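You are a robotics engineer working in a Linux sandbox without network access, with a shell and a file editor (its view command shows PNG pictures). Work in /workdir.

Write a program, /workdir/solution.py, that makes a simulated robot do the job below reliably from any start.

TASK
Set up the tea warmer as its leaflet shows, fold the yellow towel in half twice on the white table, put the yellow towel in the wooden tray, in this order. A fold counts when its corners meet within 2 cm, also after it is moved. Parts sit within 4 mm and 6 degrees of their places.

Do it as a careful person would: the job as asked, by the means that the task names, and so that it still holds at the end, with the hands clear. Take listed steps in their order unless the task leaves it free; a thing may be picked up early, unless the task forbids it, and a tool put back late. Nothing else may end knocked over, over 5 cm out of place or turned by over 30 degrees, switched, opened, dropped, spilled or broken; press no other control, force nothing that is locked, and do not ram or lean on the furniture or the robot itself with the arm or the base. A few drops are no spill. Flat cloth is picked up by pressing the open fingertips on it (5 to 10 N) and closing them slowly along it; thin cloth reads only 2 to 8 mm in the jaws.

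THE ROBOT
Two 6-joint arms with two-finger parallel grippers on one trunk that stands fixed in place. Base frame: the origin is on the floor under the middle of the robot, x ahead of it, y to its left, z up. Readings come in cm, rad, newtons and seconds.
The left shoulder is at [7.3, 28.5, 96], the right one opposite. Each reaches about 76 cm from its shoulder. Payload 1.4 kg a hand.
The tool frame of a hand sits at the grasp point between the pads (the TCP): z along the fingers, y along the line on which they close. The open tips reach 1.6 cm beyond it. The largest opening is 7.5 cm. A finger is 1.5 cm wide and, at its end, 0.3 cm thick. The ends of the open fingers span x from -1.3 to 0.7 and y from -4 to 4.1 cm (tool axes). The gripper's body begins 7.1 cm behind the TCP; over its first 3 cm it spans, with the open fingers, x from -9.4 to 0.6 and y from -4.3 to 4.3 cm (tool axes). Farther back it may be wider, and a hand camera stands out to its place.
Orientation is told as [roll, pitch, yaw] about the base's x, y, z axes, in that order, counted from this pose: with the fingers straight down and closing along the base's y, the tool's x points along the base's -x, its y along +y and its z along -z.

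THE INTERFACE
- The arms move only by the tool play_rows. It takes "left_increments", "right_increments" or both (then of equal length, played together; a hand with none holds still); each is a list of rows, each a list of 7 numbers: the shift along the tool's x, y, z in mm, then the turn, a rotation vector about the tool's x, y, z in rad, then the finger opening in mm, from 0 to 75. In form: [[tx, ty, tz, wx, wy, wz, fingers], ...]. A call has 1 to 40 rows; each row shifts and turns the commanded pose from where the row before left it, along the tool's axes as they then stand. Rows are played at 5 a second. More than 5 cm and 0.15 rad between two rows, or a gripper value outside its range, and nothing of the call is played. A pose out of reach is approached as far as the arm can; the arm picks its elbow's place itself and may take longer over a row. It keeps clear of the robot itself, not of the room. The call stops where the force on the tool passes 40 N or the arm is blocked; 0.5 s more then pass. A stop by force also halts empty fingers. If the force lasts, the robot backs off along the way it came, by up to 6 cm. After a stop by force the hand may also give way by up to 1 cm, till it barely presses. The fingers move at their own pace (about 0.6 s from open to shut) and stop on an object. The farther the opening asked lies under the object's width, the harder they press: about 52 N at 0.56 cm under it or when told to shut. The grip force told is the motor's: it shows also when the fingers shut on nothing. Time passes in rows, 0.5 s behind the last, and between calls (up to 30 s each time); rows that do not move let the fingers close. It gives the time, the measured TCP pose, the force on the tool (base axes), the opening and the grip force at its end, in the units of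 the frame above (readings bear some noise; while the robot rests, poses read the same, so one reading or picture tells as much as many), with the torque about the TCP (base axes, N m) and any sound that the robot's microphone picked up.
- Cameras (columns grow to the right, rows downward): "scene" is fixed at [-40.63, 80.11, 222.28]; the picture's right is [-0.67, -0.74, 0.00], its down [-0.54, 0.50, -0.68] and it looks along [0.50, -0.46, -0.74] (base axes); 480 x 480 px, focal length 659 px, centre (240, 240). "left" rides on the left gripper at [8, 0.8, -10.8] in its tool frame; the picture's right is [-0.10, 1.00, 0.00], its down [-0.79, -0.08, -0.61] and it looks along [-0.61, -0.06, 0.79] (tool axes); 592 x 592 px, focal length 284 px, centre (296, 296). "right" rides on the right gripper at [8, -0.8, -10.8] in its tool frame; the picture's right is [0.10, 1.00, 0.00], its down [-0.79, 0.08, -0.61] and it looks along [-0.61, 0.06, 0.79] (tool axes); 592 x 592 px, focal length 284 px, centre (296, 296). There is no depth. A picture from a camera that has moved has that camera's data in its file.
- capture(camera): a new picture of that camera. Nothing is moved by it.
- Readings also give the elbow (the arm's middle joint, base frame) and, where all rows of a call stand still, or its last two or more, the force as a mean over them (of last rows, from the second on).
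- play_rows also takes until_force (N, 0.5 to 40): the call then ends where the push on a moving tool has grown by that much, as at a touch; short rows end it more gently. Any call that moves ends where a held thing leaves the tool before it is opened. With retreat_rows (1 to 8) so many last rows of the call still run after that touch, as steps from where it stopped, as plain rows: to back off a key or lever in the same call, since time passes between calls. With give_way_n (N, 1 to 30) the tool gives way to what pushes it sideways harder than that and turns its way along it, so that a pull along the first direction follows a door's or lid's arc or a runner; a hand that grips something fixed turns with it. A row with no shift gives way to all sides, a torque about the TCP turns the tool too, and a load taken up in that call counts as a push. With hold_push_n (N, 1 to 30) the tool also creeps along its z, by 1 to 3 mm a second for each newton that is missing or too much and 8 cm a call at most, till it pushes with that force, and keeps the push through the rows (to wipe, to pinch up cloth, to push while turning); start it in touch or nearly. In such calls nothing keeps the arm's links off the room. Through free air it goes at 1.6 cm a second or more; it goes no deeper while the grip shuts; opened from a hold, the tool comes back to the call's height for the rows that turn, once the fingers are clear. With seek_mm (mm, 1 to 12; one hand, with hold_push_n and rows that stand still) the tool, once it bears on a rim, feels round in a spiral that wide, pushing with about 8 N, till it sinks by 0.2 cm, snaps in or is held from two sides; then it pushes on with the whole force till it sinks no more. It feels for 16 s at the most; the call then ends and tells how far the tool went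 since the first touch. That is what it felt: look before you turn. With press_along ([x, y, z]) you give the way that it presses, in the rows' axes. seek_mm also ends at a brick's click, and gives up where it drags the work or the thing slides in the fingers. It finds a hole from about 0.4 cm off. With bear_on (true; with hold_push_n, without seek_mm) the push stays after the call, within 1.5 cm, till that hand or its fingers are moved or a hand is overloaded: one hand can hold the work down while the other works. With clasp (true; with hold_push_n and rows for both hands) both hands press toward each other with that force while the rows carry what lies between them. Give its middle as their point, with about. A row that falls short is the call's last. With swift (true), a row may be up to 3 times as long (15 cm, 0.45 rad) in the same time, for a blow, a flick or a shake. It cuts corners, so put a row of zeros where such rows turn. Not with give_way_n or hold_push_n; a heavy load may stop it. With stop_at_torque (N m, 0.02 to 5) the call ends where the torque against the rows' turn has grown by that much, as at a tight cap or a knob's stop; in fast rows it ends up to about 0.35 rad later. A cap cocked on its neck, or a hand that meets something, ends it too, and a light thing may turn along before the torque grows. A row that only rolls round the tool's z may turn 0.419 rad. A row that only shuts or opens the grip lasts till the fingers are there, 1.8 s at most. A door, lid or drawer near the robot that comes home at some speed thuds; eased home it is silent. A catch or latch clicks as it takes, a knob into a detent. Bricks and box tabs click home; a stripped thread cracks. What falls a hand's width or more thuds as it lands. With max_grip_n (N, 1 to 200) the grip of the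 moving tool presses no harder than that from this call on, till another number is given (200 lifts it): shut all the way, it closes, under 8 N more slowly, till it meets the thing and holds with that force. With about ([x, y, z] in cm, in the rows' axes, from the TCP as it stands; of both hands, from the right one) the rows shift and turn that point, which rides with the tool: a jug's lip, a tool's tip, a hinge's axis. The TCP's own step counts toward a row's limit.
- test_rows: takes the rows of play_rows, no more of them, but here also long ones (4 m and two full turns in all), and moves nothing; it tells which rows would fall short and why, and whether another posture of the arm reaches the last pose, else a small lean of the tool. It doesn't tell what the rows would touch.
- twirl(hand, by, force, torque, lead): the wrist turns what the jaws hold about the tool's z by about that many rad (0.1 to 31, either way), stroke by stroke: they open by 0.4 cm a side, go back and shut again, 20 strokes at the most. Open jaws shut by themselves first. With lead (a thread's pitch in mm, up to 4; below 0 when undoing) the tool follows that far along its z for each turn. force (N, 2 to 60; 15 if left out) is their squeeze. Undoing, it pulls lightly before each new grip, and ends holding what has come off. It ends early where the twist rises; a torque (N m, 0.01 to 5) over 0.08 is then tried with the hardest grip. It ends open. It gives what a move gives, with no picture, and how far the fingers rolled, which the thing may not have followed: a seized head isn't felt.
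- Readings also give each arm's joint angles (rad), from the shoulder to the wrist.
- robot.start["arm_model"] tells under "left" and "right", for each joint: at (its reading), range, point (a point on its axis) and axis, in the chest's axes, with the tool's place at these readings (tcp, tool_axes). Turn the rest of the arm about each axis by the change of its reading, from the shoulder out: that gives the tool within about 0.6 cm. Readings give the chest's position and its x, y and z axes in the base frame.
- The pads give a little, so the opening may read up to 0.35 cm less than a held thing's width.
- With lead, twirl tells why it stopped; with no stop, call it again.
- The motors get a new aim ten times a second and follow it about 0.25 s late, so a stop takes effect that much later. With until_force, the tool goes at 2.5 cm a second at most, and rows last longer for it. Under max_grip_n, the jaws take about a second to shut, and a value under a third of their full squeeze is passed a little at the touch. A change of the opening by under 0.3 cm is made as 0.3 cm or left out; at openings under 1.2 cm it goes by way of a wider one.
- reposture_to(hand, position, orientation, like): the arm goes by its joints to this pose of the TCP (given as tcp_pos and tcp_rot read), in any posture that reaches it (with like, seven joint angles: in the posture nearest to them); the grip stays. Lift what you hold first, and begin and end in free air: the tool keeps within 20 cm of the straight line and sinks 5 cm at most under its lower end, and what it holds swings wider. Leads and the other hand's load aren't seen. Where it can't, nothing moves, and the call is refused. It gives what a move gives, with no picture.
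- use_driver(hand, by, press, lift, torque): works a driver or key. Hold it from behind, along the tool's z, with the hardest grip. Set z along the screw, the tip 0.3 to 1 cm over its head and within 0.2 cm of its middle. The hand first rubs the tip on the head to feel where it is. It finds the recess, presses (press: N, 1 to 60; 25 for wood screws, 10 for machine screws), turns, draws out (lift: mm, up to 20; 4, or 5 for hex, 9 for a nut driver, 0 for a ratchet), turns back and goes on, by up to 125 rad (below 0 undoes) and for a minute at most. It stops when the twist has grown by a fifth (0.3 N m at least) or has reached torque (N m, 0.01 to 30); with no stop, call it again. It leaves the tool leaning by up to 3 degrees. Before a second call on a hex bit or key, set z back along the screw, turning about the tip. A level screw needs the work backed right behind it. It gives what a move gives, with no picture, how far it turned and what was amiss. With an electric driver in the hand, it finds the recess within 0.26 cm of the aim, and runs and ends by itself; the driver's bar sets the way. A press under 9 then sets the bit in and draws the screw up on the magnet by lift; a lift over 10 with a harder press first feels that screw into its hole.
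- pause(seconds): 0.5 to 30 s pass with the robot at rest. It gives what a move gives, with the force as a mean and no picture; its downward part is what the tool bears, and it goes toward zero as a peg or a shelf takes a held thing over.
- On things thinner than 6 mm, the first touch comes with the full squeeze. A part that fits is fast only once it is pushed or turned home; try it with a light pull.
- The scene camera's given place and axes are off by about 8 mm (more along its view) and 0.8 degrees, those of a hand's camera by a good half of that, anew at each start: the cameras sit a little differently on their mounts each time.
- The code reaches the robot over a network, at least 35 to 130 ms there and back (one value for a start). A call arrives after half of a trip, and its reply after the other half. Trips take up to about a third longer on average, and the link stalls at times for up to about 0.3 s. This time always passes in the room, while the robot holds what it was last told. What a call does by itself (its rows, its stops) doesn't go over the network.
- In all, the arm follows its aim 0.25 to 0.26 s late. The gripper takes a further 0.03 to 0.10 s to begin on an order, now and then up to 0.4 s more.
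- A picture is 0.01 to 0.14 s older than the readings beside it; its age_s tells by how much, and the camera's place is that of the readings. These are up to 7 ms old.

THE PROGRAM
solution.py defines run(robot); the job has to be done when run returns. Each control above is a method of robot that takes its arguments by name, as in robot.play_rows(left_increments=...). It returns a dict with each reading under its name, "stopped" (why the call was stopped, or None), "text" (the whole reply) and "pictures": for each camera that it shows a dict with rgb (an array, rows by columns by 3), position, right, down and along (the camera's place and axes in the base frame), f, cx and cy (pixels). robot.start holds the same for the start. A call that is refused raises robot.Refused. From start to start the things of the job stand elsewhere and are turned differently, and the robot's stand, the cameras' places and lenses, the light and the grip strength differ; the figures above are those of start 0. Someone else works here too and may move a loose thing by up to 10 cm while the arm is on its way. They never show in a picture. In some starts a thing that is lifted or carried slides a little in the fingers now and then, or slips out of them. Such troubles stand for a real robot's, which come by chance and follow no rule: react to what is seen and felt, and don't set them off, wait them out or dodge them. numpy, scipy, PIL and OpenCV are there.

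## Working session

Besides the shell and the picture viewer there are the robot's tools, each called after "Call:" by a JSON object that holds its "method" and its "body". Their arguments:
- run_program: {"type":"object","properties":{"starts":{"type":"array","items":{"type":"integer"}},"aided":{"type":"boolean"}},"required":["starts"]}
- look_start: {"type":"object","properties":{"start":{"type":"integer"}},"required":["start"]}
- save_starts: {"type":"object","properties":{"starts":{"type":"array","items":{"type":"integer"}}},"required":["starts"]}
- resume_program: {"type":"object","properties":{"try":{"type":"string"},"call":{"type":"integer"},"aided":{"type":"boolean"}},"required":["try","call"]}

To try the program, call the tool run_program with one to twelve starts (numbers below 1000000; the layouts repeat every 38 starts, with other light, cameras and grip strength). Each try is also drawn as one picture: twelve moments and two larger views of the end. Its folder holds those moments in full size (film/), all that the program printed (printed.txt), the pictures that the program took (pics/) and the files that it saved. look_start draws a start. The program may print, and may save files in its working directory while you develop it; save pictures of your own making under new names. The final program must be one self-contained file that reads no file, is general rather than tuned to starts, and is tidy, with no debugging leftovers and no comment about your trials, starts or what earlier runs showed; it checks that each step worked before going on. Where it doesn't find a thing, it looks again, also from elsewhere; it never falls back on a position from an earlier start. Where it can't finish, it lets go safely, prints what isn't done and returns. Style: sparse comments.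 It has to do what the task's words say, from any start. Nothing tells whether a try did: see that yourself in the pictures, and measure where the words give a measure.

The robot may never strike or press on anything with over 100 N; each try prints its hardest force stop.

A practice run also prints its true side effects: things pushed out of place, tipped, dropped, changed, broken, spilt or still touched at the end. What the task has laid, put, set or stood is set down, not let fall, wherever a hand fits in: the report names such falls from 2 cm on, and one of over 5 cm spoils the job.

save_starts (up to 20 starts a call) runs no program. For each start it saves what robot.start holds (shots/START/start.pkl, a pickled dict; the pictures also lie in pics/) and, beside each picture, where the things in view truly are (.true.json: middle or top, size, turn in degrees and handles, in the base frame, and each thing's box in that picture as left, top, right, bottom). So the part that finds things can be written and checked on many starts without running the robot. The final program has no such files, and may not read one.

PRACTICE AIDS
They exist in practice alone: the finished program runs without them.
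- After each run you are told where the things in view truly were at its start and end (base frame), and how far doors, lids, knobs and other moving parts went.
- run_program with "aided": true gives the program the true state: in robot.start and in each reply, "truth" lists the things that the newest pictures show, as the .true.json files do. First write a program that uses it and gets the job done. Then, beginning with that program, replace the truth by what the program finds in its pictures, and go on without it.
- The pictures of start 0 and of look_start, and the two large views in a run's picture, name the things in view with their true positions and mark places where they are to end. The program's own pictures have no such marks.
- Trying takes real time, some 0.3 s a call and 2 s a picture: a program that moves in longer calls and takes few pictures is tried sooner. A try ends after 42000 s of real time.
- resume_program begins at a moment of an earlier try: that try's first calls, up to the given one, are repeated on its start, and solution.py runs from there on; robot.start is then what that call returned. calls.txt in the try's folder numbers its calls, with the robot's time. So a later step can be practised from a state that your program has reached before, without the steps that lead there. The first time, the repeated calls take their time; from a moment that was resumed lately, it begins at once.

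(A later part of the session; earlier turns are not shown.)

```bash
cd /workdir && cat src/g_towel.py
```

```text
# ---------------------------------------------------------------- the towel

TOWEL_SEARCH_POSES = [(42, 28, 101, 0, 20), (44, 16, 98, -25, 25), (38, 2, 98, -30, 15), (38, 34, 96, 25, 15),
                      (48, 40, 98, 10, 30), (30, 20, 100, 0, 0)]
WIDE, NARROW = 4.2, 1.8  # the stroke of the jaws that pushes up a ridge
JUT = 1.8  # how far the once folded towel has to jut over the tray's rim for a finger to get under it
HOLD = 10.4  # where that end is gripped, from its far corner
SCOOP_OPENING = 3.6
DROOP = ((1.2, 1.5, 1.8, 2.1, 2.5, 3.0, 4.0),  # for each length that juts over the rim: how far inside and how high it ends
         (0.3, 0.9, 1.5, 1.9, 2.1, 2.2, 3.2),
         (4.0, 3.5, 2.9, 2.2, 1.5, 0.8, 0.6))


def tip_pose(tip, *angles):
    return aim(tip - aim(0, *angles)[:3, :3] @ FINGERTIP, *angles)


def sidelong(tip, yaw, lean, roll, opening=0.0):
    """Pose of a hand that is rolled toward its left, by the tip of the lower finger."""
    R = Rot.from_euler('yxz', [-lean, -roll, yaw], degrees=True).as_matrix() @ DOWNWARD
    return pose(tip - R @ (FINGERTIP + [0, opening and opening / 2 + 0.15, 0]), R)


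def tip_of(arm):
    return apply(arm.pose, FINGERTIP)


def on_table(p, height=0.0):
    return np.r_[p[:2], TABLE + height]


def bearing_of(v):
    return np.degrees(np.arctan2(v[1], v[0]))


def leftward(v):
    return v[::-1] * [-1, 1]


def ordered(corners):
    return corners[[np.argmax(corners @ way) for way in ((-1, 1), (-1, -1), (1, -1), (1, 1))]]


def sides(C):
    """Depth and width of an outline."""
    return norm([C[3] + C[2] - C[1] - C[0], C[0] + C[3] - C[1] - C[2]], axis=1) / 2


class Sheet:
    """The towel as it was surveyed, and where it lies now."""

    def __init__(self, plan, corners, height):
        self.plan, self.height = plan, height
        self.origin = self.middle = corners.mean(0)
        self.outline, self.angle = corners - self.origin, 0.0

    def place(self, offsets):
        return self.middle + turned(offsets, self.angle)

    def follow(self, plan):
        patch = grid(*np.ptp(self.outline, axis=0)[:, None] * [-0.5, 0.5] + [-4, 4], 0.7)
        middle, angle, likeness = self.plan.match(plan, self.origin, patch, self.middle, self.angle, BY_OUTLINE)
        log('RESULT located', middle.round(1), round(angle, 1), round(likeness, 2))
        if likeness > 0.75:
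            self.middle, self.angle = middle, angle
        return likeness > 0.75

    def spot(self, plan, offset, guess, bearing):
        """Where the check pattern shows that point of the sheet to be."""
        patch = turned(grid((-3, 7), (-9, 9), 0.4), bearing)
        return self.plan.match(plan, self.origin + offset, patch, guess, self.angle, BY_PATTERN)[0]


class Towel:
    def __init__(self, worker):
        self.worker, self.world, self.tray = worker, worker.world, worker.things['tray']
        self.left, self.right = worker.arms
        self.corners = self.sheet = self.size = None
        self.brink = None  # nearer than this, cloth may hang over the table's edge
        self.roll = {arm: 0.0 for arm in worker.arms}

    # -- seeing

    def plan(self, arm, view, height, brink=None):
        hiding = [thing for thing in self.world.known() if thing.colour != 'white']
        plan = Plan(view, self.world.rendering(view, arm, hiding)[1] == 0, TABLE + height, brink or self.brink or MAP_ORIGIN[0])
        debug_plan(self, plan)
        return plan

    def see(self, arm, height=0.15):
        view = self.worker.look(arm)
        if arm is self.left and (self.tray.pose is None or self.tray in view.lost and view.sizes[self.tray] > 60):
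            self.world.find(view, arm, self.tray, (25, 0), (78, 68))
        return self.plan(arm, view, height)

    def find(self):
        arm, largest_area = self.left, 0
        for distance, yaw in ((42, -45), (34, -20)):
            self.worker.travel(arm, self.worker.viewpoint(arm, self.worker.things['warmer'].pose[:3, 3] + 7 * UP, distance, yaw))
            self.worker.look(arm)
        for count, (x, y, z, yaw, lean) in enumerate(TOWEL_SEARCH_POSES):
            if count >= 4 and self.tray.pose is not None and self.corners is not None:
                return
            self.worker.travel(arm, aim((x, y, z), yaw, lean))
            plan = self.see(arm)
            arm.opening = 0.0
            if plan.cloth.sum() > max(largest_area, 3000):
                self.corners, largest_area = plan.box(), plan.cloth.sum()
        if self.tray.pose is None or self.corners is None:
            raise Failed('cannot find the ' + ('tray' if self.tray.pose is None else 'towel'))

    def survey(self, height=0.15, tries=3):
        """Measures the towel's outline from above."""
        arm = self.left
        arm.opening = 0.0
        for yaw in (0, -20, 20)[:tries]:
            self.worker.travel(arm, self.worker.overview(arm, np.insert(self.corners, 2, TABLE, axis=1), yaw))
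            plan = self.see(arm, height)
            if plan.cloth.sum() < 3000:
                self.find()
                continue
            self.corners = plan.box()
            corners = [plan.corner(self.corners, i) for i in range(4)]
            if all(corner is not None for corner in corners):
                self.corners = np.array(corners)
                debug_corners(self, 'survey')
                return plan
        debug_corners(self, 'rough')
        return plan

    def locate(self, arm):
        sheet, arm.opening = self.sheet, 0.0
        for distance, yaw in ((32, -45), (38, -20), (38, -70)):
            self.worker.travel(arm, self.worker.viewpoint(arm, on_table(sheet.middle + [2, 0]), distance, yaw * arm.sign))
            if sheet.follow(self.see(arm, sheet.height)):
                return
        raise Moved

    # -- handling

    def lean_for(self, arm, point, yaw, least=0):
        """The least lean with which the fingertips get there."""
        leans = np.arange(least, 41, 4)
        room = arm.room([tip_pose(on_table(point, 1), yaw, lean) for lean in leans])
        return leans[np.argmax(np.r_[room[:-1], 1] > 0.08)]

    def hand_at(self, arm, point, height, yaw, least=0):
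        return arm.within_reach([tip_pose(on_table(point, height), yaw, self.lean_for(arm, point, yaw, least))], FINGERTIP)[0]

    def press(self, arm, at, force):
        self.worker.move(arm, raised(at, 2.2), 2.5)
        self.worker.settle(arm, raised(at, 0.9), 0.15, 0.4, 3)
        self.bear(arm, force)

    def bear(self, arm, force):
        """Presses down with both fingertips."""
        worker, options = self.worker, dict(hold_push_n=force, press_along=(-arm.pose[2, :3]).tolist())
        worker.jaws(arm, *[arm.opening] * 10, **options)
        slopes = [arm.pose[2, 1]]  # dev
        for _ in range(2):  # the push rolls the soft wrist, and one fingertip would not bear
            slope = arm.pose[2, 1] - np.radians(self.roll[arm])
            if abs(slope) > 0.004:
                level = nudged(arm.reading @ pose(FINGERTIP), np.r_[0, 0, 0, np.cross(UP, arm.pose[:3, 1]) * slope]) @ pose(-FINGERTIP)
                worker.play({arm: rows_between(arm.reading, [level] * 2, [arm.opening] * 2, [2, 3])}, **options)
                slopes.append(arm.pose[2, 1])  # dev
        log('   press', arm.side, self.worker.robot.n, tip_of(arm).round(1), 'slope', np.degrees(slopes).round(1), arm.force[2])

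    def ease(self, arms, height=0.2):
        """The arms are soft: this takes the push off till the fingertips are just clear."""
        clear = {arm: arm.pose[2, 3] + height for arm in arms}
        for _ in range(10):
            low = [arm for arm in arms if arm.pose[2, 3] < clear[arm]]
            if not low:
                return
            self.worker.follow({arm: [raised(arm.pose, max(0.35, arm.force[2] / 4 - 1))] for arm in low}, 1.0)

    def slide_jaws(self, arms, opening, pace=3, drift=np.zeros(3)):
        """Sets the jaws slowly, while the hand shifts by the drift for each cm that they close."""
        for _ in range(3):
            count, rows = max(int(pace * max(abs(arm.width - opening) for arm in arms)), 1), {}
            for arm in arms:
                arm.opening, widths = opening, np.r_[np.linspace(arm.width, opening, count + 1), [opening] * 3]
                steps = np.outer(-np.diff(widths), drift @ arm.pose[:3, :3])
                rows[arm] = (10 * np.c_[steps, 0 * steps, widths[1:]]).tolist()
            if not self.worker.play(rows, max_grip_n=200):
                return

    def carry(self, paths, speed):
        self.worker.follow({arm: arm.within_reach(path, FINGERTIP) for arm, path in paths.items()}, speed)
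        debug_hang(self, list(paths))

    def nearer_hand(self):
        """Chooses a hand for the middle of the towel, and parks the other."""
        arm, other = sorted(self.worker.arms, key=lambda arm: norm(self.sheet.middle - arm.points[0, :2]) - 2 * arm.sign)
        self.worker.park(other)
        return arm

    def shove(self, arm, point, shift, swing=0.0):
        """Presses the open fingertips on the towel at that point, and moves and turns them."""
        worker, arm.opening, yaw = self.worker, 7.0, arm.bearing(point) - swing / 2
        lean = max(self.lean_for(arm, point, yaw), self.lean_for(arm, point + shift, yaw + swing))
        start = self.hand_at(arm, point, self.sheet.height, yaw, lean)
        worker.travel(arm, raised(start, 4))
        self.press(arm, start, 4 + abs(swing) / 16)
        tip, move = arm.pose @ pose(FINGERTIP), np.r_[shift * 1.1, 0, 0, 0, np.radians(swing)]
        self.carry({arm: [nudged(tip, move * s) @ pose(-FINGERTIP) for s in (0.25, 0.5, 0.75, 1)]}, 1.0)
        worker.lift(arm, 6)

    def slide(self, arm, goal, angle, near=2.0, straight=7.0):
        """Slides and turns the towel on the table."""
        sheet = self.sheet
        for _ in range(6):
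            if norm(goal - sheet.middle) < near and abs(angle - sheet.angle) < straight:
                return
            shift, swing = goal - sheet.middle, np.clip(1.1 * (angle - sheet.angle), -60, 60)
            self.shove(arm, sheet.middle + shift * (0.8 if abs(swing) < 10 else 0), shift, swing)
            sheet.middle, sheet.angle = sheet.middle + shift, sheet.angle + swing * 0.72
            self.locate(arm)
            result(self, 'slid %d' % swing)

    def smooth_out(self):
        """Pulls the far half of the towel away from a ridge across its middle."""
        sheet, arm = self.sheet, self.nearer_hand()
        self.shove(arm, sheet.middle + [4, 0], np.array([5.5, 0]))
        sheet.middle = sheet.middle + [3, 0]
        self.locate(arm)
        if arm is self.right:
            self.worker.park(arm)
        log('RESULT   flattened', (truth_of(self)[0][[3, 2], 0] - truth_of(self)[0][[0, 1], 0]).round(1), round(truth_of(self)[1]['top_z'] - 74, 1))

    def lay(self, grips, way, length, end):
        """Trails the hanging cloth down that way, taut between the hands, whose middle ends at that place."""
        tilt, starts = np.radians(35) * np.cross(UP, np.r_[way, 0]), {arm: T @ pose(FINGERTIP) for arm, T in grips.items()}
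        here, floors = np.mean([T[:2, 3] for T in starts.values()], axis=0), {self.left: self.tray.height, self.right: 0}

        def hand(arm, share, height):
            shift = end - way * 1.2 * length * (1 - share) - here + 0.4 * unit(starts[arm][:2, 3] - here)
            return nudged(starts[arm], np.r_[shift, height + floors[arm] * share, tilt * share]) @ pose(-FINGERTIP)

        self.carry({arm: [shifted(hand(arm, 0, length + 5.5), np.r_[-3 * way, 0])] for arm in grips}, 1.8)
        angles = np.radians((0, 20, 40, 55, 70, 90))
        self.carry({arm: [hand(arm, np.sin(a), 1.0 + (length - 0.5) * np.cos(a)) for a in angles] for arm in grips}, 1.0)

    def let_go(self, arms, forward, sweep, opening):
        """Opens the fingers and brushes the ridge over as they leave."""
        self.slide_jaws(arms, opening, 1)
        steps = np.c_[np.outer((sweep - 1, sweep, sweep + 1), forward), (0.3, 1.3, 5.0)]
        for arm in arms:
            clear = arm.pose[2, 3] + 4
            self.carry({arm: [shifted(arm.pose, step) for step in steps]}, 1.0)
            if arm.pose[2, 3] < clear:
                self.worker.lift(arm, 5)

    def press_on(self, arm, offset, bearing, bias):
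        """Presses the open fingertips on either side of a point of the sheet."""
        sheet, arm.opening = self.sheet, WIDE
        self.worker.travel(arm, self.hand_at(arm, sheet.place(offset), 9, bearing + sheet.angle))
        plan, before = self.see(arm, sheet.height), sheet.middle
        if not sheet.follow(plan) or norm(sheet.middle - before) > 3:
            raise Moved
        point = sheet.spot(plan, offset, sheet.place(offset), bearing)
        self.worker.move(arm, self.hand_at(arm, point, 3, bearing + sheet.angle))
        point = sheet.spot(self.glance(arm)[0], offset, point, bearing)
        self.press(arm, self.hand_at(arm, point + bias, sheet.height, bearing + sheet.angle), 9)
        return point

    def glance(self, arm):
        return self.plan(arm, self.worker.picture(arm), self.sheet.height), tip_of(arm)[:2]

    def lopsided(self, arm, before, point):
        """How much more cloth has come in since an earlier glance under the finger along the tool's y than under the other."""
        plan, tip = self.glance(arm)
        amounts = []
        for outward in np.outer((1, -1), unit(arm.pose[:2, 1])):
            place = before.match(plan, point, turned(grid((3.5, 10), (-4, 4), 0.3), bearing_of(outward)), tip, 0, BY_PATTERN)[0]
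            amounts.append((tip - place) @ outward)
        log('RESULT fed', arm.side, round(self.roll[arm], 1), np.array(amounts))
        return amounts[0] - amounts[1]

    def seat(self, arm, offset, bearing):
        """Presses on the sheet, till the place is right and a short stroke of the jaws shows that both fingertips bear."""
        gain, last, bias = 1.0, 0.0, np.zeros(2)
        for _ in range(8):
            point = self.press_on(arm, offset, bearing, bias)
            plan, tip = self.glance(arm)
            miss = self.sheet.spot(plan, offset, point, bearing) - tip
            log('RESULT miss', arm.side, miss, bias)
            if abs(miss @ arm.pose[:2, 1]) > 0.3:
                bias = np.clip(bias + 0.7 * miss, -1, 1)
            else:
                self.slide_jaws([arm], WIDE - 0.9)
                slip = np.clip(self.lopsided(arm, plan, tip) / 0.9, -1, 1)
                if abs(slip) < 0.4:
                    return plan, tip
                self.slide_jaws([arm], WIDE)
                gain *= 0.6 if slip * last < 0 else 1
                self.roll[arm], last = self.roll[arm] + gain * slip, slip
            self.worker.lift(arm, 6)
        raise Failed('cannot get a hold on the towel')

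    def gather(self, offsets, bearing):
        """Pushes up a ridge between two points of the sheet, and grips it at both; false if that came out uneven."""
        arms = list(offsets)
        before = {arm: self.seat(arm, offsets[arm], bearing - 90 * arm.sign) for arm in arms}
< truncated lines 307-387 >
..., arms, jut = self.worker, self.worker.arms, JUT + 0.5
        self.lift_by_middle()
        C = self.sheet.outline
        side, half = (C[0] + C[3]) / 2, norm(C[3] + C[2] - C[1] - C[0]) / 4
        crease = max(self.brink + 5, self.tray.pose[0, 3] - 16, 32)
        point, left = self.rim(crease + half / 2)
        forward, tips = -leftward(left), [tip_of(arm) for arm in arms]
        end = point + left * (jut - norm(side)) - forward * (half / 2 - 2)
        square = upright(np.mean(tips, axis=0), bearing_of(left) - bearing_of(tips[0] - tips[1])) @ pose(-np.mean(tips, axis=0))
        grips = {arm: raised(square @ arm.pose, -2) for arm in arms}
        self.carry({arm: [raised(arm.pose, z) for z in (0.5 * half, half + 1)] for arm in arms}, 1.8)
        self.lay(grips, -forward, half - 2, end)
        self.let_go(arms, -forward, 1.5, 2.0)
        self.corners = end + np.array([(0, 1), (0, -1), (1, -1), (1, 1)]) * [half, norm(side)] @ np.array([forward, left]) - 2 * forward
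        worker.park(self.right)
        self.corners = self.strip()
        if abs(sides(self.corners) - self.size * [0.5, 1] + [0, jut]).max() > 3:
            raise Failed('the first fold came out askew')

    def strip(self):
        """The once folded towel's corners, taken from the part that lies flat."""
        plan = self.survey(0.4, 1)
        point, inward = self.rim(self.corners[:, 0].mean())
        plan.cloth &= (map_points(np.moveaxis(np.indices(MAP_SHAPE), 0, -1)) - point) @ inward < -9
        C = plan.box()
        left = unit(C[0] + C[3] - C[1] - C[2])
        C[[0, 3]] += np.outer((point - C[[0, 3]]) @ inward / (left @ inward), left)
        log('RESULT strip', sides(C).round(1), C.ravel().round(1), truth_of(self)[0][:, :2].ravel())
        return C

    def jut(self, x):
        """How much of the lower layer juts over the tray's rim at that x, as seen from inside the tray."""
        view = self.worker.look(self.left, self.tray)
        (point, inward), along, lengths = self.rim(x), np.arange(-5, 5, 0.1), np.arange(1.2, 4, 0.05)
        inside, height = (np.interp(lengths, DROOP[0], values) for values in DROOP[1:])
        places = np.r_[point, TABLE] - along[:, None, None] * np.r_[leftward(inward), 0] + np.c_[np.outer(inside, inward), height]
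        cloth = not_wood(cv2.remap(view.image, (view.project(places)[0] - 0.5).astype(np.float32), None, cv2.INTER_LINEAR))
        im = view.rgb.copy()  # dev
        for q, c in zip(view.project(places)[0][::10, ::4].reshape(-1, 2), cloth[::10, ::4].ravel()): cv2.circle(im, (int(q[0]), int(q[1])), 1, (0, 0, 255) if c else (255, 0, 0), -1)  # dev
        cv2.imwrite('plan_%03d.jpg' % self.worker.robot.n, im[:330, 150:480, ::-1])  # dev
        juts = 1.2 + 0.05 * cloth.sum(1)
        log('RESULT jut', self.worker.robot.n, np.round([np.median(juts[abs(along - a) < 0.8]) for a in (-4, -2, 0, 2, 4)], 2), 'true', truth_of(self)[0][[0, 3], 0] - x, (truth_of(self)[0][[0, 3], :2] - point) @ inward, truth_of(self)[0][[0, 3], 2] - 74, 'cam', ((view.pose[:2, 3] - point) @ inward).round(1), (view.pose[2, 3] - 74).round(1))
        return np.median(juts[abs(along) < 1.5])

    def shift_strip(self, x, distance):
        """Draws the towel that much farther over the rim, or back from it."""
        worker, arm = self.worker, self.left
        point, inward = self.rim(x + 1)
        arm.opening, at = 0.0, self.hand_at(arm, point - (9 if distance > 0 else 26) * inward, 0.4, bearing_of(inward) - 90, 12)
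        worker.travel(arm, raised(at, 4))
        self.press(arm, at, 4)
        before = arm.pose  # dev
        way = inward * np.sign(distance)
        goal = shifted(arm.pose, np.r_[way * (abs(distance) + 0.3), 0])
        for _ in range(3):
            if gap(arm.pose, goal)[:2] @ way > 0.1:
                worker.move(arm, goal, 0.5)
        log('RESULT drawn', round(distance, 2), (arm.pose - before)[:3, 3])
        worker.lift(arm, 6)

    def scoop(self, x):
        """Slips one finger under the end that lies on the tray's rim, and grips both layers."""
        worker, arm, roll, missed = self.worker, self.left, 55, False

        def hand(u, z):
            point, inward = self.rim(x)
            return sidelong(on_table(point + u * inward, z), bearing_of(inward) - 90, 20, roll, SCOOP_OPENING)

        for attempt in range(8):
            arm.opening = SCOOP_OPENING
            worker.travel(arm, hand(6, 4))
            excess = self.jut(x) - JUT
            if excess > 0.4 and attempt % 4 < 3:  # a longer end droops, and the finger would only push it away
                self.shift_strip(x, -min(excess, 1.2))
            elif excess < -0.5 + 0.4 * missed and attempt % 4 < 3:
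                self.shift_strip(x, 0.8)
                missed = False
            else:
                worker.move(arm, hand(3.2, 2.8))
                worker.settle(arm, hand(3.2, 1.4), 0.2, 0.2)
                debug_scoop(self, x, 'start')
                worker.move(arm, hand(0.15, 1.4), 0.5)
                debug_scoop(self, x, 'in')
                self.slide_jaws([arm], 0.0, 2, np.r_[self.rim(x)[1], 0] * np.cos(np.radians(roll)) / 2)
                debug_scoop(self, x, 'shut')
                if arm.width > 0.13:
                    return
                self.slide_jaws([arm], 1.5, 2)
                worker.move(arm, hand(4.5, 2.8), 0.8)
                missed = True
        raise Failed('cannot get a hold on the end of the towel')

    def far_corner(self, C, forward, across):
        """The far corner of the end that stays down. The held flap may hide it, so it has to agree with the near one."""
        plan, axes = self.see(self.left, 0.4), np.array([forward, across])
        near, far = (plan.corner(C, i, 6.0) for i in (1, 2))
        expected = C[2] + ((-1.8, 0.6) @ axes if near is None else near - C[1] + (-1.15, 0.45) @ axes)
        miss = axes @ (far - expected) if far is not None else np.zeros(2)
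        log('RESULT far corner', miss, expected + (miss * (abs(miss) < (1.5, 0.8))) @ axes - truth_of(self)[0][2, :2])
        return expected + (miss * (abs(miss) < (1.5, 0.8))) @ axes

    def overhang(self, forward):
        """How far beyond the fingertips the held flap will end, by its stripes right under the camera."""
        arm, sheet, usual, aside = self.left, self.sheet, 3.9, 3.65
        plan, tip = self.see(arm, 1.3), tip_of(arm)[:2]
        C, back = sheet.outline, (tip - apply(arm.pose, arm.mount[:3, 3])[:2]) @ forward
        left = unit(C[0] + C[3])
        point, angle = C[0] + (HOLD - aside) * unit(C[3] - C[0]) - (back + usual) * left, bearing_of(forward) - bearing_of(left)
        expected, patch = tip - back * forward + aside * leftward(forward), grid((-2, 5), (-3.5, 3.5), 0.25)
        place, _, likeness = sheet.plan.match(plan, sheet.origin + point, patch, expected, angle, BY_PATTERN)
        beyond = (place + turned(C[0] - point, angle) - tip) @ forward
        log('RESULT overhang', round(beyond, 2), (place - expected).round(2), round(likeness, 2), 'back', round(back, 1))
        return beyond if likeness > 0.4 else usual

    def draw(self, forward, point, steps, speed):
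        """Leads the left fingertips, on their side, through steps of: how far ahead of the point, height and roll."""
        yaw = bearing_of(forward) + 90
        self.carry({self.left: [sidelong(on_table(point + ahead * forward, z), yaw, 20, roll) for ahead, z, roll in steps]}, speed)

    def lay_flap(self, forward, across, corner):
        """Brings the held end down on the other one, whose far corner is given."""
        arm, end, rolls = self.left, corner + (HOLD - 1.5) * across, np.arange(15, 32, 4)
        room = arm.room([sidelong(on_table(end + 1.5 * across - 3 * forward, 3), bearing_of(forward) + 90, 20, roll) for roll in rolls])
        roll = rolls[np.argmax(np.r_[room[:-1], 1] > 0.15)]
        self.draw(forward, end, ((-8.9, 4.5, 45), (-5.7, 2.3, 45)), 1.0)
        goal = end - forward * (self.overhang(forward) - 0.45)
        plan, point, patch = self.see(arm, 0.5), end + 4 * across, turned(grid((-2, 2.5), (-2, 2.5), 0.25), bearing_of(forward))
        for _ in range(3):  # the flap may drag the lower half along
            self.draw(forward, goal, [(-0.2, 2.3, 45)], 0.5)
            before, plan = plan, self.see(arm, 0.5)
            place, _, likeness = before.match(plan, point, patch, point + 0.7 * forward, 0, BY_PATTERN)
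            dragged = (place - point) @ forward
            log('RESULT dragged', round(dragged, 2), round(likeness, 2))
            if dragged < 0.4 or likeness < 0.7:
                break
            goal = goal + 0.8 * dragged * forward
        self.draw(forward, goal, ((0, 2.1, roll), (0, 1.5, roll)), 1.0)
        tip = tip_of(arm)  # dev
        self.let_go([arm], forward, 4.5, 3.0)
        log('RESULT landed', (tip - on_table(goal)).round(1), (truth_of(self)[0] - tip)[:, :2].ravel().round(1))
        result(self, 'released')

    def stroke_flat(self, forward, across, corner, length):
        """Strokes the flap's far and near corners outward, in case they have curled."""
        self.left.opening, far, near = 0.0, corner + 2 * across, corner + length * across
        self.draw(forward, far, ((-1, 7, 32), (-8, 6, 32), (-7, 1.9, 32), (0.5, 1.6, 32), (1.5, 6, 32)), 1.2)
        result(self, 'stroked')
        steps, yaw = ((-8, -8, 6), (-8, -8, 2.1), (-4, -4, 2.1), (0, 0.5, 2.1), (1, 1, 6)), bearing_of(forward) + 90
        self.carry({self.left: [sidelong(on_table(near + u * across + v * forward, z), yaw, 20, 20) for u, v, z in steps]}, 1.0)

    def second_fold(self):
        """The left hand takes the end off the rim and carries it over to the other end."""
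        C = self.corners.copy()
        forward, across = unit(C[1] + C[2] - C[0] - C[3]), unit(C[1] - C[2])
        self.scoop(C[3, 0] - HOLD - 0.2)
        self.draw(forward, tip_of(self.left)[:2], ((0, 6, 45), (2, 8, 45), (6, 9, 45), (16, 8, 45)), 1.5)
        corner = self.far_corner(C, forward, across)
        self.lay_flap(forward, across, corner)
        self.stroke_flat(forward, across, corner, norm(C[1] - C[2]))
        C[[0, 3]] = (C[[0, 3]] + C[[1, 2]]) / 2
        self.corners = C
        self.sheet = Sheet(self.survey(0.8, 1), self.corners, 0.8)
        log('RESULT folded', sides(self.corners).round(1))
        if abs(sides(self.corners) - self.size / 2).max() > 3:
            raise Failed('the second fold came out askew')

    def turn_round(self):
        """Turns the folded towel's first crease toward the tray: drawn by that side, the layers stay together."""
        sheet = self.sheet
        C, inward, arm = self.corners, self.rim(sheet.middle[0])[1], self.nearer_hand()
        goal = sheet.middle + [np.clip(self.tray.pose[0, 3] - sheet.middle[0], -3, 3), 0]
        try:
            self.slide(arm, goal, wrap(bearing_of(inward) - bearing_of(C[0] + C[1] - C[2] - C[3])), 5, 12)
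        except Moved:
            self.worker.withdraw()
            return self.find()
        self.corners = ordered(sheet.place(sheet.outline))
        if arm is self.right:
            self.worker.park(arm)

    def take(self, inside, roll):
        """Slips one finger along the table under the folded towel's left side, and grips all its layers."""
        worker, arm, C, opening = self.worker, self.left, self.corners, SCOOP_OPENING
        out, point = unit(C[0] + C[3] - C[1] - C[2]), (C[0] + C[3]) / 2
        arm.opening, yaw = 0.0, bearing_of(out) - 90
        worker.travel(arm, worker.viewpoint(arm, on_table(point - 2 * out), 22, yaw - 90))
        beyond = self.see(arm, 0.8).edge(point, out)
        if beyond is None:
            return False
        point, arm.opening = point + out * beyond, opening

        def hand(ahead, z):
            return arm.within_reach([sidelong(on_table(point + out * ahead, z), yaw, 15, roll, opening)], FINGERTIP)[0]

        worker.travel(arm, hand(2, 5))
        worker.move(arm, hand(1.2, 2))
        worker.settle(arm, hand(1.2, 0.6), 0.2, 0.3, 2)
        push = dict(hold_push_n=2, press_along=(-arm.pose[2, :3]).tolist())
        T = arm.pose  # dev
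        worker.jaws(arm, *[opening] * 6, **push)
        log('RESULT touched', round(beyond, 1), (arm.pose - T)[:3, 3], arm.force)
        worker.move(arm, shifted(arm.pose, np.r_[-out * (1.2 + inside), 0]), 0.5, **push)
        log('RESULT under', (arm.pose - T)[:3, 3], arm.force)
        debug_picture(self, arm)
        self.ease([arm])
        self.slide_jaws([arm], 0.0, 2)
        log('RESULT taken', arm.width); result(self, 'taken')
        if arm.width > 0.15:
            return True
        worker.jaws(arm, opening, opening)
        worker.move(arm, hand(2, 5))
        return False

    def into_tray(self):
        """Draws the folded towel over the rim."""
        arm, roll = self.left, 58
        self.turn_round()
        result(self, 'turned')
        for inside in (1.2, 1.7, 2.2):
            if self.take(inside, roll):
                break
            self.survey(0.8)
        else:
            raise Failed('cannot get a hold on the folded towel')
        middle = self.tray.pose[0, 3]
        rim, inward = self.rim(np.clip(tip_of(arm)[0], middle - 1, middle + 1))

        def over(u, z, roll):
            return sidelong(on_table(rim + u * inward, z), bearing_of(inward) - 90, 15, roll)

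        self.carry({arm: [raised(arm.pose, 1), over(-7, 3, roll), over(-2, 5.5, roll), over(8, 5.5, roll)]}, 1.2)
        result(self, 'on rim')
        self.carry({arm: [over(15.5, 5, roll)]}, 1.2)
        result(self, 'inside')
        self.carry({arm: [over(14.9, 3, 25), over(14.7, 1.8, 20)]}, 1.0)
        self.slide_jaws([arm], 1.6, 1)
        self.carry({arm: [shifted(arm.pose, np.r_[inward * u, z]) for u, z in ((1, 1.5), (3.5, 3.5), (5, 8))]}, 1.0)
        log('RESULT tail', ((truth_of(self)[0][:, :2] - rim) @ inward).round(1), truth_of(self)[0][:, 2] - 74)
        for _ in range(3):
            covered, draped = self.in_tray()
            log('RESULT in tray', round(covered, 2), round(draped, 2))
            if covered < 0.3:
                break
            if draped < 0.1:
                return
            self.shove(arm, self.tray.pose[:2, 3] + inward, 2 * inward)
        raise Failed('the towel does not lie inside the tray')

    def in_tray(self):
        """The shares of the tray's floor and of its right wall's top that are covered."""
        arm, (point, inward) = self.left, self.rim(self.tray.pose[0, 3])
        arm.opening = 0.0
        self.worker.travel(arm, self.worker.viewpoint(arm, on_table(point + 5 * inward), 28, 20))
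        view, axes = self.worker.look(arm), np.array([leftward(inward), inward])
        places = (np.insert(point + grid((-12, 12), across, 0.3) @ axes, 2, TABLE + z, axis=1) for across, z in (((1, 19), 1), ((-0.4, -0.2), 2.5)))
        return [np.mean(lookup(not_wood(view.image), view.project(X)[0])) for X in places]
```

```bash
cd /workdir && sed -n 305,390p src/g_towel.py; cat src/h_run.py
```

```text
        arms = list(offsets)
        before = {arm: self.seat(arm, offsets[arm], bearing - 90 * arm.sign) for arm in arms}
        self.slide_jaws(arms, NARROW)
        slips = {arm: self.lopsided(arm, *before[arm]) for arm in arms}
        self.ease(arms, 0.6)
        if max(map(abs, slips.values())) < 0.7:
            self.slide_jaws(arms, 0.0)
            self.carry({arm: [raised(arm.pose, 2)] for arm in arms}, 1.0)
            misfits = [self.uneven(arm, self.sheet.place(offsets[arm]) - self.sheet.middle) for arm in arms]
            C = truth_of(self)[0]  # dev
            log('RESULT held', [arm.width for arm in arms], 'seen', np.round(misfits, 1), 'true', np.round([2 * tip_of(arms[0])[0] - C[0, 0] - C[3, 0], 2 * tip_of(arms[1])[0] - C[1, 0] - C[2, 0]], 1), 'span', (C[[3, 2], 0] - C[[0, 1], 0]).round(1), 'y', (C[[0, 1], 1] - C[[3, 2], 1]).round(1))
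            if max(misfits) < 1.0 and min(arm.width for arm in arms) > 0.12 and not debug_again(self):
                return True
            self.carry({arm: [raised(arm.pose, -1.5)] for arm in arms}, 1.0)
        self.slide_jaws(arms, WIDE, 1)
        for arm in arms:
            self.roll[arm] += 0.3 * slips[arm]
            self.worker.lift(arm, 6)
        return False

    def uneven(self, arm, outward):
        """How much farther the gathered towel reaches on one side of the fingers than on the other."""
        plan, tip = self.plan(arm, self.worker.picture(arm), 0.15, MAP_ORIGIN[0]), tip_of(arm)[:2]
        outward, length = unit(outward), self.size[0] / 2 - 2.5
        near, far = (plan.edge(tip - 1.5 * outward + length * way, way, span=4.5) for way in np.outer((1, -1), arm.sign * leftward(outward)))
        log('RESULT ends', near, far)
        ends = [2 * end for end in (near, far) if end is not None]  # one may be hidden, or hang over the table's edge
        return min(map(abs, ends + ([near - far] if len(ends) == 2 else [])), default=0.0)

    def rim(self, x):
        """The point of the inner edge of the tray's right wall at that x, and the way into the tray."""
        inward = heading(wrap(yaw_of(self.tray.pose), 180) + 90)[:2]
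        point = self.tray.pose[:2, 3] - 9.9 * inward
        return point - leftward(inward) * (x - point[0]) / inward[1], inward

    def within_both_reach(self, offsets, bearing):
        """The farthest place for the towel's middle where both hands get at it."""
        sheet = self.sheet
        point, inward = self.rim(sheet.middle[0])
        room = (point - sheet.middle) @ inward - self.size[1] / 2
        aside = room - np.clip(0.6 + room / 2, 1.2, 2.2)  # toward the tray, away from the dish
        for pull in np.arange(0, 9.5, 0.5):
            goal = sheet.middle + [-pull, aside]
            poses = [self.hand_at(arm, goal + offsets[arm], z, bearing - 90 * arm.sign) for arm in offsets for z in (0, 5)]
            if self.world.clearance(poses, 5.0).min() > 1.3 and min(-T[2, 2] for T in poses) > 0.88:
                break
        return goal

    def measure(self):
        """Surveys the spread towel; where it seems to have got shorter, it is smoothed out first."""
        for _ in range(4):
            self.sheet = Sheet(self.survey(), self.corners, 0.15)
            if self.size is None:
                self.brink, self.size = self.corners[:2, 0].min() - 4, sides(self.corners)
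            if sides(self.corners)[0] > self.size[0] - 0.8:
                return
            self.smooth_out()
            self.corners = self.sheet.place(self.sheet.outline)
        raise Failed('the towel does not lie flat')

    def lift_by_middle(self):
        """Brings the towel within reach of both hands, which then take it at the middle of its sides."""
        for _ in range(6):
            try:
                if self.sheet is None:
                    self.find()
                    self.measure()
                side = (self.sheet.outline[0] + self.sheet.outline[3]) / 2
                offsets = {arm: arm.sign * (side - 2 * unit(side)) - [0.1, 0.5] for arm in self.worker.arms}
                bearing = bearing_of(side) - 90 - 12
                self.slide(self.left, self.within_both_reach(offsets, bearing), bearing_of(self.rim(0)[1]) - bearing_of(side))
                if self.gather(offsets, bearing):
                    return
                self.smooth_out()
            except Moved:
                log('RESULT ! towel moved')
                self.worker.withdraw()
                self.sheet = None
        raise Failed('cannot gather the towel')

    def first_fold(self):
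        """Both hands gather a ridge across the middle, lift it and lay the hanging towel down toward the robot."""
        worker, arms, jut = self.worker, self.worker.arms, JUT + 0.5
        self.lift_by_middle()
        C = self.sheet.outline
        side, half = (C[0] + C[3]) / 2, norm(C[3] + C[2] - C[1] - C[0]) / 4


# ---------------------------------------------------------------- the job

def run(robot):
    worker = Worker(robot)
    tea, towel = TeaWarmer(worker), Towel(worker)
    steps = [('set up the tea warmer', tea.set_up), ('fold the towel in half', towel.first_fold),
             ('fold it in half again', towel.second_fold), ('put the towel in the tray', towel.into_tray),
             ('make sure that the tea warmer still stands', tea.check)]
    try:
        for arm in worker.arms:
            worker.calibrate(arm)
        worker.park(worker.left)
        while steps:
            steps[0][1]()
            debug_step(worker, tea, towel, len(steps))
            steps.pop(0)
    except Exception as trouble:
        log(traceback.format_exc())
        print('Stopped: %s. Not done: %s.' % (trouble, '; '.join(name for name, _ in steps)))
    worker.withdraw()
```

```bash
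cd /workdir && cat src/e_tea.py
```

```text
# ---------------------------------------------------------------- the tea warmer

# In the leaflet's order: what a part goes on and how high over that; the gripped width, the fingertips' height on the
# part and their distance from its axis; spare opening, grip force and the hand's best lean.
Step = namedtuple('Step', 'base seat width tip back spare force lean')
STEPS = {
    'tealight': Step('warmer', 0.6, 3.8, 0.65, 0.0, 1.4, 14, 15),
    'grate': Step('warmer', 4.2, 4.64, 0.25, 0.0, 1.2, 35, 15),
    'teapot': Step('warmer', 5.38, 1.2, 5.5, 6.1, 2.0, 200, 28),
    'ginger': Step('teapot', 0.5, 2.14, 0.8, 0.0, 1.4, 10, 18),
    'infuser': Step('teapot', 3.0, 6.4, 5.25, 0.0, 1.1, 20, 15),
    'ball': Step('infuser', 0.15, 3.2, 1.05, 0.0, 1.3, 7, 18),
    'lid': Step('infuser', 5.2, 2.24, 2.5, 0.0, 1.6, 25, 15),
}
CONTENTS = ('ginger', 'ball')
# How far the soft arm shifts a part, outward and to the left, as its seat takes the load, and again as the fingers open.
CREEP = {'teapot': (0.075, -0.05, 0.0), 'infuser': (-0.025, 0.0, 0.0), 'lid': (0.035, 0.0, 0.0)}
SEARCH_POSES = [(36, -36, 99, 0, 15), (28, -42, 97, -10, 5), (30, -22, 96, 15, 8), (44, -46, 96, -20, 25),
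                (27, -58, 96, -25, 5), (44, -22, 96, 20, 25), (24, -28, 95, 0, 0), (28, -6, 95, 30, 8),
                (42, -60, 94, -35, 25), (42, -6, 94, 35, 25)]
FINGERTIP = np.array([0.65, 0.0, 1.57])
FREE_YAWS = np.arange(-90.0, 91, 10)
QUARTERS = np.array([-90.0, 0, 90])


def grip_pose(origin, step, yaw, lean):
    tip = origin + UP * step.tip - heading(yaw) * (step.back + max(0.15, 0.65 * (1 - lean / 35)))
    return aim(tip - aim(0, yaw, lean)[:3, :3] @ FINGERTIP, yaw, lean)


class TeaWarmer:
    def __init__(self, worker):
        self.worker, self.world, self.things, self.arm = worker, worker.world, worker.things, worker.right
        self.warmer = self.things['warmer']
        self.loose = [self.things[name] for name in ('teapot', 'warmer', 'grate', 'lid', 'tealight', 'ball', 'infuser', 'ginger')]
        self.placed, self.riders, self.perches = [], {}, {}

    # -- finding

    def missing(self):
        return [thing for thing in self.loose if thing.pose is None]

    def search(self, view, thing, needed):
        far = 72 if self.warmer.pose is None else min(72, self.warmer.pose[0, 3] + 13)
        places = [((18, -78), (far, 14), TABLE + 0.3 * (thing.name == 'ball'))]
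        places += [(p[:2] - 6, p[:2] + 6, p[2]) for p in self.perches.get(thing, ())]
        found = any(self.world.find(view, self.arm, thing, *place, needed) for place in places)
        if found and thing is self.warmer:
            for rider, T in self.riders.items():
                self.world.put(rider, thing.pose @ T, ON_TABLE, self.arm)
            self.riders = {}
        return found

    def look(self, *watched):
        """Takes a picture; loose parts that are no longer where they were are searched for anew."""
        view = self.worker.look(self.arm, *watched)
        for thing in self.loose:
            former = thing.pose
            doubtful = (thing in view.lost and thing.holder is None and former[2, 3] < TABLE + 3
                        and (thing in watched or view.sizes[thing] > 40))
            if doubtful and thing is self.warmer:
                if any(view.met.get(rider, 0) > 0.65 for rider in self.placed):
                    continue
                base = upright(former[:3, 3], wrap(yaw_of(former) + 45, 90) - 45)
                self.riders = {rider: inv(base) @ rider.pose for rider in self.placed if rider.pose is not None}
                for rider in self.riders:
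                    rider.pose = None
            urgent = former is None or thing in (*watched, self.warmer)
            if (doubtful or former is None) and not self.search(view, thing, 0.42 if urgent else 0.7) and not urgent:
                thing.pose = former
            if doubtful:  # dev
                log('   LOST', thing.name, former[:2, 3], None if thing.pose is None else thing.pose[:2, 3])
        ball, dish = self.things['ball'], self.things['dish']
        if ball.pose is not None and ball.holder is None and (dish.pose is None or norm((ball.pose - dish.pose)[:2, 3]) < 2):
            dish.pose = pose(np.r_[ball.pose[:2, 3], TABLE])
        return view

    def survey(self, least=0):
        for count, (x, y, z, yaw, lean) in enumerate(SEARCH_POSES * 2):
            if count >= least and not self.missing():
                return
            self.worker.travel(self.arm, aim((x, y, z - 4 * (count >= len(SEARCH_POSES))), yaw, lean))
            self.look()
        if self.missing():
            raise Failed('cannot find the ' + ', '.join(thing.name for thing in self.missing()))

    def study(self, thing, yaws):
        """Close views that settle how a part is turned."""
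        for yaw in yaws:
            self.survey()
            self.worker.travel(self.arm, self.worker.viewpoint(self.arm, thing.pose[:3, 3] + 5 * UP, 22 if thing is self.warmer else 26, yaw))
            view = self.look(thing)
            if thing.pose is not None:
                others = [T for T in self.world.turns(view, self.arm, thing) if abs(wrap(yaw_of(T) - yaw_of(thing.pose), thing.symmetry)) > 3]
                if others:
                    self.world.best_of(view, self.arm, thing, others, keep=True)
                log('   study', thing.name, round(yaw_of(thing.pose), 1), [round(yaw_of(T), 1) for T in others])

    # -- planning

    def goal(self, thing):
        """The part's seat, as near to the warmer's axis as its play there allows."""
        step = STEPS[thing.name]
        base = self.things[step.base].pose[:3, 3]
        miss = (self.warmer.pose[:3, 3] - base) * [1, 1, 0]
        return base + unit(miss) * min(norm(miss), 0.14) + UP * step.seat

    def creep(self, thing):
        return turn(UP * np.radians(self.arm.bearing(self.warmer.pose[:3, 3]))) @ CREEP.get(thing.name, np.zeros(3))

    def offset(self, thing):
        """From its place: x, y, z, turn and tilt."""
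        turned = wrap(yaw_of(thing.place) - yaw_of(self.warmer.pose), 90) if thing.symmetry else 0.0
        return np.r_[thing.place[:3, 3] - self.goal(thing), turned, tilt_of(thing.place)]

    def merits(self, thing, at, yaws, lean, spare, skip):
        """How good each yaw of the hand is for holding the part there; negative where it would touch or not reach."""
        arm, step = self.arm, STEPS[thing.name]
        poses = [grip_pose(at, step, yaw, lean) for yaw in yaws]
        room = np.minimum(arm.room(poses), arm.room([raised(T, 5) for T in poses]) + 0.03)
        clear = np.min([self.world.clearance([raised(T, h) for T in poses], step.width + spare, skip) for h in (0, 2, 4)], axis=0)
        return (1 + np.minimum(clear, 1.5) + 8 * np.minimum(clear - 0.5, 0) + 4 * np.minimum(room, 0.2) - 20 * (room < 0.03)
                - abs(yaws - arm.bearing(at) / 2) / 150 - abs(lean - step.lean) / 60 + 3 * np.minimum(arm.body_room(poses) - 1, 0))

    def grips(self, thing):
        """Merit, yaw and lean of the ways to pick the part, best first."""
        step, own = STEPS[thing.name], yaw_of(thing.pose)
        yaws = {'grate': wrap(own + 45, 90) + QUARTERS, 'teapot': wrap(np.array([own + 180]))}.get(thing.name, FREE_YAWS)
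        leans = range(20, 41, 5) if step.back else range(-10, 46, 5)
        return sorted(((merit, yaw, lean) for lean in leans for yaw, merit in
                       zip(yaws, self.merits(thing, thing.pose[:3, 3], yaws, lean, step.spare, [thing]))), reverse=True)

    def access(self, pot, yaw):
        """The merit of picking the worst placed of the remaining parts once the pot stands on the warmer."""
        actual, pot.pose = pot.pose, upright(self.goal(pot), yaw)
        near = [thing for thing in self.loose if thing not in (pot, self.warmer) and norm((thing.pose - pot.pose)[:2, 3]) < 18]
        merit = min([self.grips(thing)[0][0] for thing in near] + [2.5])
        pot.pose = actual
        return merit

    def plan(self, thing):
        """Chooses the hand's yaw for picking, its yaw for placing and its lean."""
        step, base_yaw, own_yaw = STEPS[thing.name], yaw_of(self.warmer.pose), yaw_of(thing.pose)
        at = self.goal(thing) + UP * 4 * (thing.name in CONTENTS)
        plans, known, access = [], {}, {}
        for merit, yaw, lean in self.grips(thing)[:50]:
            yaws = wrap(yaw + base_yaw - own_yaw, 90) + QUARTERS if thing.symmetry else FREE_YAWS
            if (lean, round(yaws[0])) not in known:
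                known[lean, round(yaws[0])] = self.merits(thing, at, yaws, lean, 0.6, [thing, self.warmer, *self.placed])
            total = np.minimum(merit, known[lean, round(yaws[0])])
            total += (total > 0) * (merit + known[lean, round(yaws[0])] - abs(yaws - yaw) / 300)
            for i in np.flatnonzero(total > 0) if step.back else ():
                if i not in access:
                    access[i] = self.access(thing, yaws[i] + 180)
                total[i] += 3 * max(access[i], 0) + 0.4 * (yaws[i] > 0)
            plans.append((total.max(), yaw, yaws[total.argmax()], lean))
        for merit, yaw, place_yaw, lean in sorted(plans, reverse=True):
            log('   plan', thing.name, round(merit, 2), np.array([yaw, place_yaw, lean]), access or '')
            if merit > 0 and self.worker.reaches(self.arm, grip_pose(thing.pose[:3, 3], step, yaw, lean)):
                return yaw, place_yaw, lean
        raise Failed('no room to grip the ' + thing.name)

    # -- handling

    def pick(self, thing, yaw, lean):
        """Grips and lifts the part; false if it has moved away or was missed."""
        worker, arm, step = self.worker, self.arm, STEPS[thing.name]
        planned = thing.pose
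        arm.opening = min(7.5, step.width + step.spare)

        def target(height):
            turned = wrap(yaw_of(thing.pose) - yaw_of(planned)) if thing.symmetry else 0
            return raised(grip_pose(thing.pose[:3, 3], step, yaw + turned, lean), height)

        worker.travel(arm, arm.within_reach([target(6)])[0])
        for height in (2.5, 0.9, 0.0, None):
            self.look(thing)
            if self.missing() or norm((thing.pose - planned)[:3, 3]) > 1.0 or height is None and arm.pose[2, 3] > target(0.6)[2, 3]:
                worker.lift(arm, 4)
                return False
            if height is not None:
                worker.move(arm, target(height), 1.0)
            if not height:
                worker.settle(arm, target(0), 0.25)
        log('   at grip', gap(arm.pose, target(0))[:3])
        worker.jaws(arm, 0, 0, 0, max_grip_n=step.force)
        log('   gripped', arm.width)
        if abs(arm.width - step.width + 0.1) > (0.7 if thing.name in CONTENTS else 0.45):
            worker.jaws(arm, min(7.5, step.width + step.spare))
            worker.lift(arm, 4)
            return False
        arm.held, arm.thing = arm.width, thing
        self.world.hold(thing, arm)
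        thing.pose = shifted(thing.pose, [0, -apply(thing.pose, (step.back, 0, step.tip))[1], 0])
        self.look(thing)
        arm.load, arm.load_at = 0.35 * (thing.name == 'teapot'), apply(thing.pose, 4 * UP)
        up = arm.within_reach([raised(arm.pose, 2.0)])[0]
        for _ in range(3 if arm.load else 1):
            worker.move(arm, up, 0.6)
        return True

    def hand_for(self, thing, yaw, height):
        """The tool pose that holds the part level, that high over its place."""
        place, tool = thing.place, self.arm.pose
        level = turn(np.cross(place[:3, 2], UP)) if thing.name not in CONTENTS else np.eye(3)
        swing = yaw - hand_yaw(tool)
        if thing.symmetry:
            swing += wrap(yaw_of(self.warmer.pose) - yaw_of(place) - swing, 90)
        R = turn(UP * np.radians(swing)) @ level @ tool[:3, :3]
        return pose(self.goal(thing) - 2 * self.creep(thing) + UP * height - R @ thing.pose[:3, 3], R)

    def watch(self, thing):
        """Looks at the held part and at what it goes on."""
        self.look(thing, self.things[STEPS[thing.name].base])
        if self.warmer.pose is None:
            raise Moved
        return self.offset(thing)

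    def align(self, thing, yaw, height):
        self.worker.move(self.arm, self.hand_for(thing, yaw, height + 0.7), 1.0)
        for _ in range(5):
            offset = self.watch(thing)
            log('   hover', offset)
            fine = 0.25 if thing.name in CONTENTS else 0.1
            if norm((offset[:3] + 2 * self.creep(thing))[:2]) < fine and abs(offset[3]) < 0.8 and offset[2] < height + 0.25:
                return
            self.worker.settle(self.arm, self.hand_for(thing, yaw, height), 0.8 * fine, 0.25, 3)

    def centre_infuser(self, lid, yaw):
        """The infuser has some play in the pot; the half inserted lid draws it toward the middle."""
        infuser, play = self.things['infuser'], 0.33
        for _ in range(3):
            miss = self.offset(infuser)[:3] * [1, 1, 0]
            if norm(miss) < 0.17:
                return
            self.worker.move(self.arm, self.hand_for(lid, yaw, 0.35), 0.3, until_force=7)
            if self.watch(lid)[2] < 0.65:
                shift = (self.goal(infuser) - self.goal(lid) + 2 * self.creep(lid) - play * unit(miss)) * [1, 1, 0]
                self.worker.move(self.arm, shifted(self.hand_for(lid, yaw, self.offset(lid)[2]), shift), 0.2)
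                self.watch(lid)
                drawn = max(0.0, (infuser.pose - lid.place)[:3, 3] @ unit(miss) - play)
                infuser.pose = shifted(infuser.pose, -drawn * unit(miss))
                log('   drawn', miss[:2], round(drawn, 2), self.offset(lid)); log_truth(self.worker.robot, self.worker)
                self.worker.move(self.arm, self.hand_for(lid, yaw, self.offset(lid)[2]), 0.2)
                self.watch(lid)
                log('   back', self.offset(lid))

    def put_down(self, thing, yaw):
        worker, arm, step = self.worker, self.arm, STEPS[thing.name]
        entry = max(0.0, self.things[step.base].height - step.seat)
        opening = min(7.5, step.width + 0.6)
        self.look(thing)
        self.survey()
        worker.travel(arm, arm.within_reach([self.hand_for(thing, yaw, entry + 2)])[0])
        self.watch(thing)
        for _ in range(4):
            hover = 0.8 if thing.name == 'tealight' else entry + 0.4
            self.align(thing, yaw, hover)
            if thing.name == 'lid':
                self.centre_infuser(thing, yaw)
            heights = np.arange(0, 7, 0.1)
            seated = self.hand_for(thing, yaw, 0)
            room = self.world.clearance([raised(seated, h) for h in heights], opening, [thing], fingers=FINGER[::3])
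            drop = max(heights[room < (0.25 if thing.name in CONTENTS else 0.08)] + 0.1, default=0.0)
            for height in np.linspace(drop or -0.1, hover, int((hover - drop) / 2) + 2)[-2::-1]:
                stopped = worker.move(arm, self.hand_for(thing, yaw, height), 0.3, until_force=7)
                offset = self.watch(thing)
                if stopped:
                    break
            if (drop + 0.4 if drop else 0.2) < offset[2] < drop + 1.0:
                worker.move(arm, self.hand_for(thing, yaw, drop + 0.15 if drop else -0.15), 0.2, until_force=7)
                offset = self.watch(thing)
            log('   down', offset, 'drop', drop, stopped)
            if offset[2] < drop + (0.75 if drop else 0.22) and (drop or norm((offset[:3] + self.creep(thing))[:2]) < 0.22):
                break
        rest = upright(np.r_[thing.place[:2, 3], self.goal(thing)[2]], yaw_of(thing.place))
        worker.jaws(arm, opening, opening)
        arm.load = 0.0
        self.world.put(thing, rest, (0.2, 0.2, 0.2, 0.03, 0.03, 0.02), arm)
        if thing.name in CONTENTS:
            worker.jaws(arm, opening, 1.5)
            thing.pose = None
        self.loose.remove(thing)
        self.placed.append(thing)
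        worker.lift(arm, max(entry - drop, 0) + 4, 1.0)

    def deliver(self, thing, yaw):
        """Puts the held part in its place, or else brings it back."""
        source, trouble = self.arm.pose, Failed('cannot keep track of the warmer')
        for _ in range(3):
            try:
                return self.put_down(thing, yaw)
            except Moved:
                log('! warmer moved')
                continue
            except Failed as error:
                trouble = error
                break
        self.worker.travel(self.arm, source)
        raise trouble

    def sits(self, thing, yaws=(None, 0, -30)):
        """Whether any of the views shows the part in its place; if none shows it at all, it counts as lost."""
        slant, seen = 5, False
        if thing.name == 'lid':  # it stands out from the pot only when seen from the side
            self.things['infuser'].covered, yaws, slant = True, (30, 0, -30, 50), 38
        across = 0.28 if thing is self.placed[-1] is self.things['teapot'] else 0.6  # seats centre the other parts
        askew = 4 if thing is self.placed[-1] else 12  # under the pot, the warmer's notches hardly show
        for yaw in yaws:
            if yaw is not None:
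                self.survey()
                self.worker.travel(self.arm, self.worker.viewpoint(self.arm, thing.pose[:3, 3] + UP * thing.height, 18, yaw, slant))
            if self.look(thing).met.get(thing, 0) > 0.55 and not self.missing():
                offset, seen = abs(self.offset(thing)), True
                log('   PLACED', thing.name, self.offset(thing))
                if norm(offset[:2]) < across and offset[2] < 0.35 and offset[3] < askew and offset[4] < 5.5:
                    return True
            else:  # dev
                log('! unseen', thing.name)
        self.things['infuser'].covered = False
        if not seen:
            thing.pose, self.perches[thing] = None, [self.goal(thing)]
        return False

    def fell_in(self, thing):
        """After a slip: notes what the part may have landed on, and whether it has simply dropped into the pot."""
        arm, last = self.arm, thing.place[:3, 3]
        arm.held, arm.thing, arm.load, thing.pose, thing.holder = None, None, 0.0, None, None
        seat = [] if self.warmer.pose is None else [self.goal(thing)]
        tops = [other.pose[:3, 3] + UP * other.height for other in self.world.known()]
        self.perches[thing] = [p for p in seat + tops if norm((p - last)[:2]) < 12]
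        self.worker.lift(arm, 7)
        if thing.name not in CONTENTS or not any(norm((p - last)[:2]) < 1.2 for p in seat):
            return False
        self.loose.remove(thing)
        self.placed.append(thing)
        return True

    def place(self, thing):
        for _ in range(6):
            self.survey()
            if thing.name == 'teapot':
                self.study(thing, (0,))
                self.survey()
            self.things['infuser'].fixed = thing.name == 'lid'  # the lid will hide most of it
            yaw, place_yaw, lean = self.plan(thing)
            try:
                if not self.pick(thing, yaw, lean):
                    continue
                self.deliver(thing, place_yaw)
            except Slipped:
                log('   SLIPPED', thing.name, self.offset(thing))
                if not self.fell_in(thing):
                    continue
            if thing.name in CONTENTS:
                if self.sits(self.things[STEPS[thing.name].base]):
                    return
                raise Failed('the %s has shifted' % STEPS[thing.name].base)
            if self.sits(thing):
                return
            log('! not seated', thing.name)
            self.placed.remove(thing)
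            self.loose.append(thing)
        raise Failed('the %s is not in its place' % thing.name)

    def set_up(self):
        self.survey(3)
        self.study(self.warmer, (-30, 30))
        for name in STEPS:
            log('== step', name)
            self.place(self.things[name])
            log_truth(self.worker.robot, self.worker)
        for thing in self.placed + [self.warmer]:
            thing.fixed = True
        self.worker.park(self.arm)

    def check(self):
        self.arm.opening = 7.5
        for name in ('teapot', 'lid'):
            if not self.sits(self.things[name], (0, -30, 30)):
                raise Failed('the %s has shifted' % name)
```

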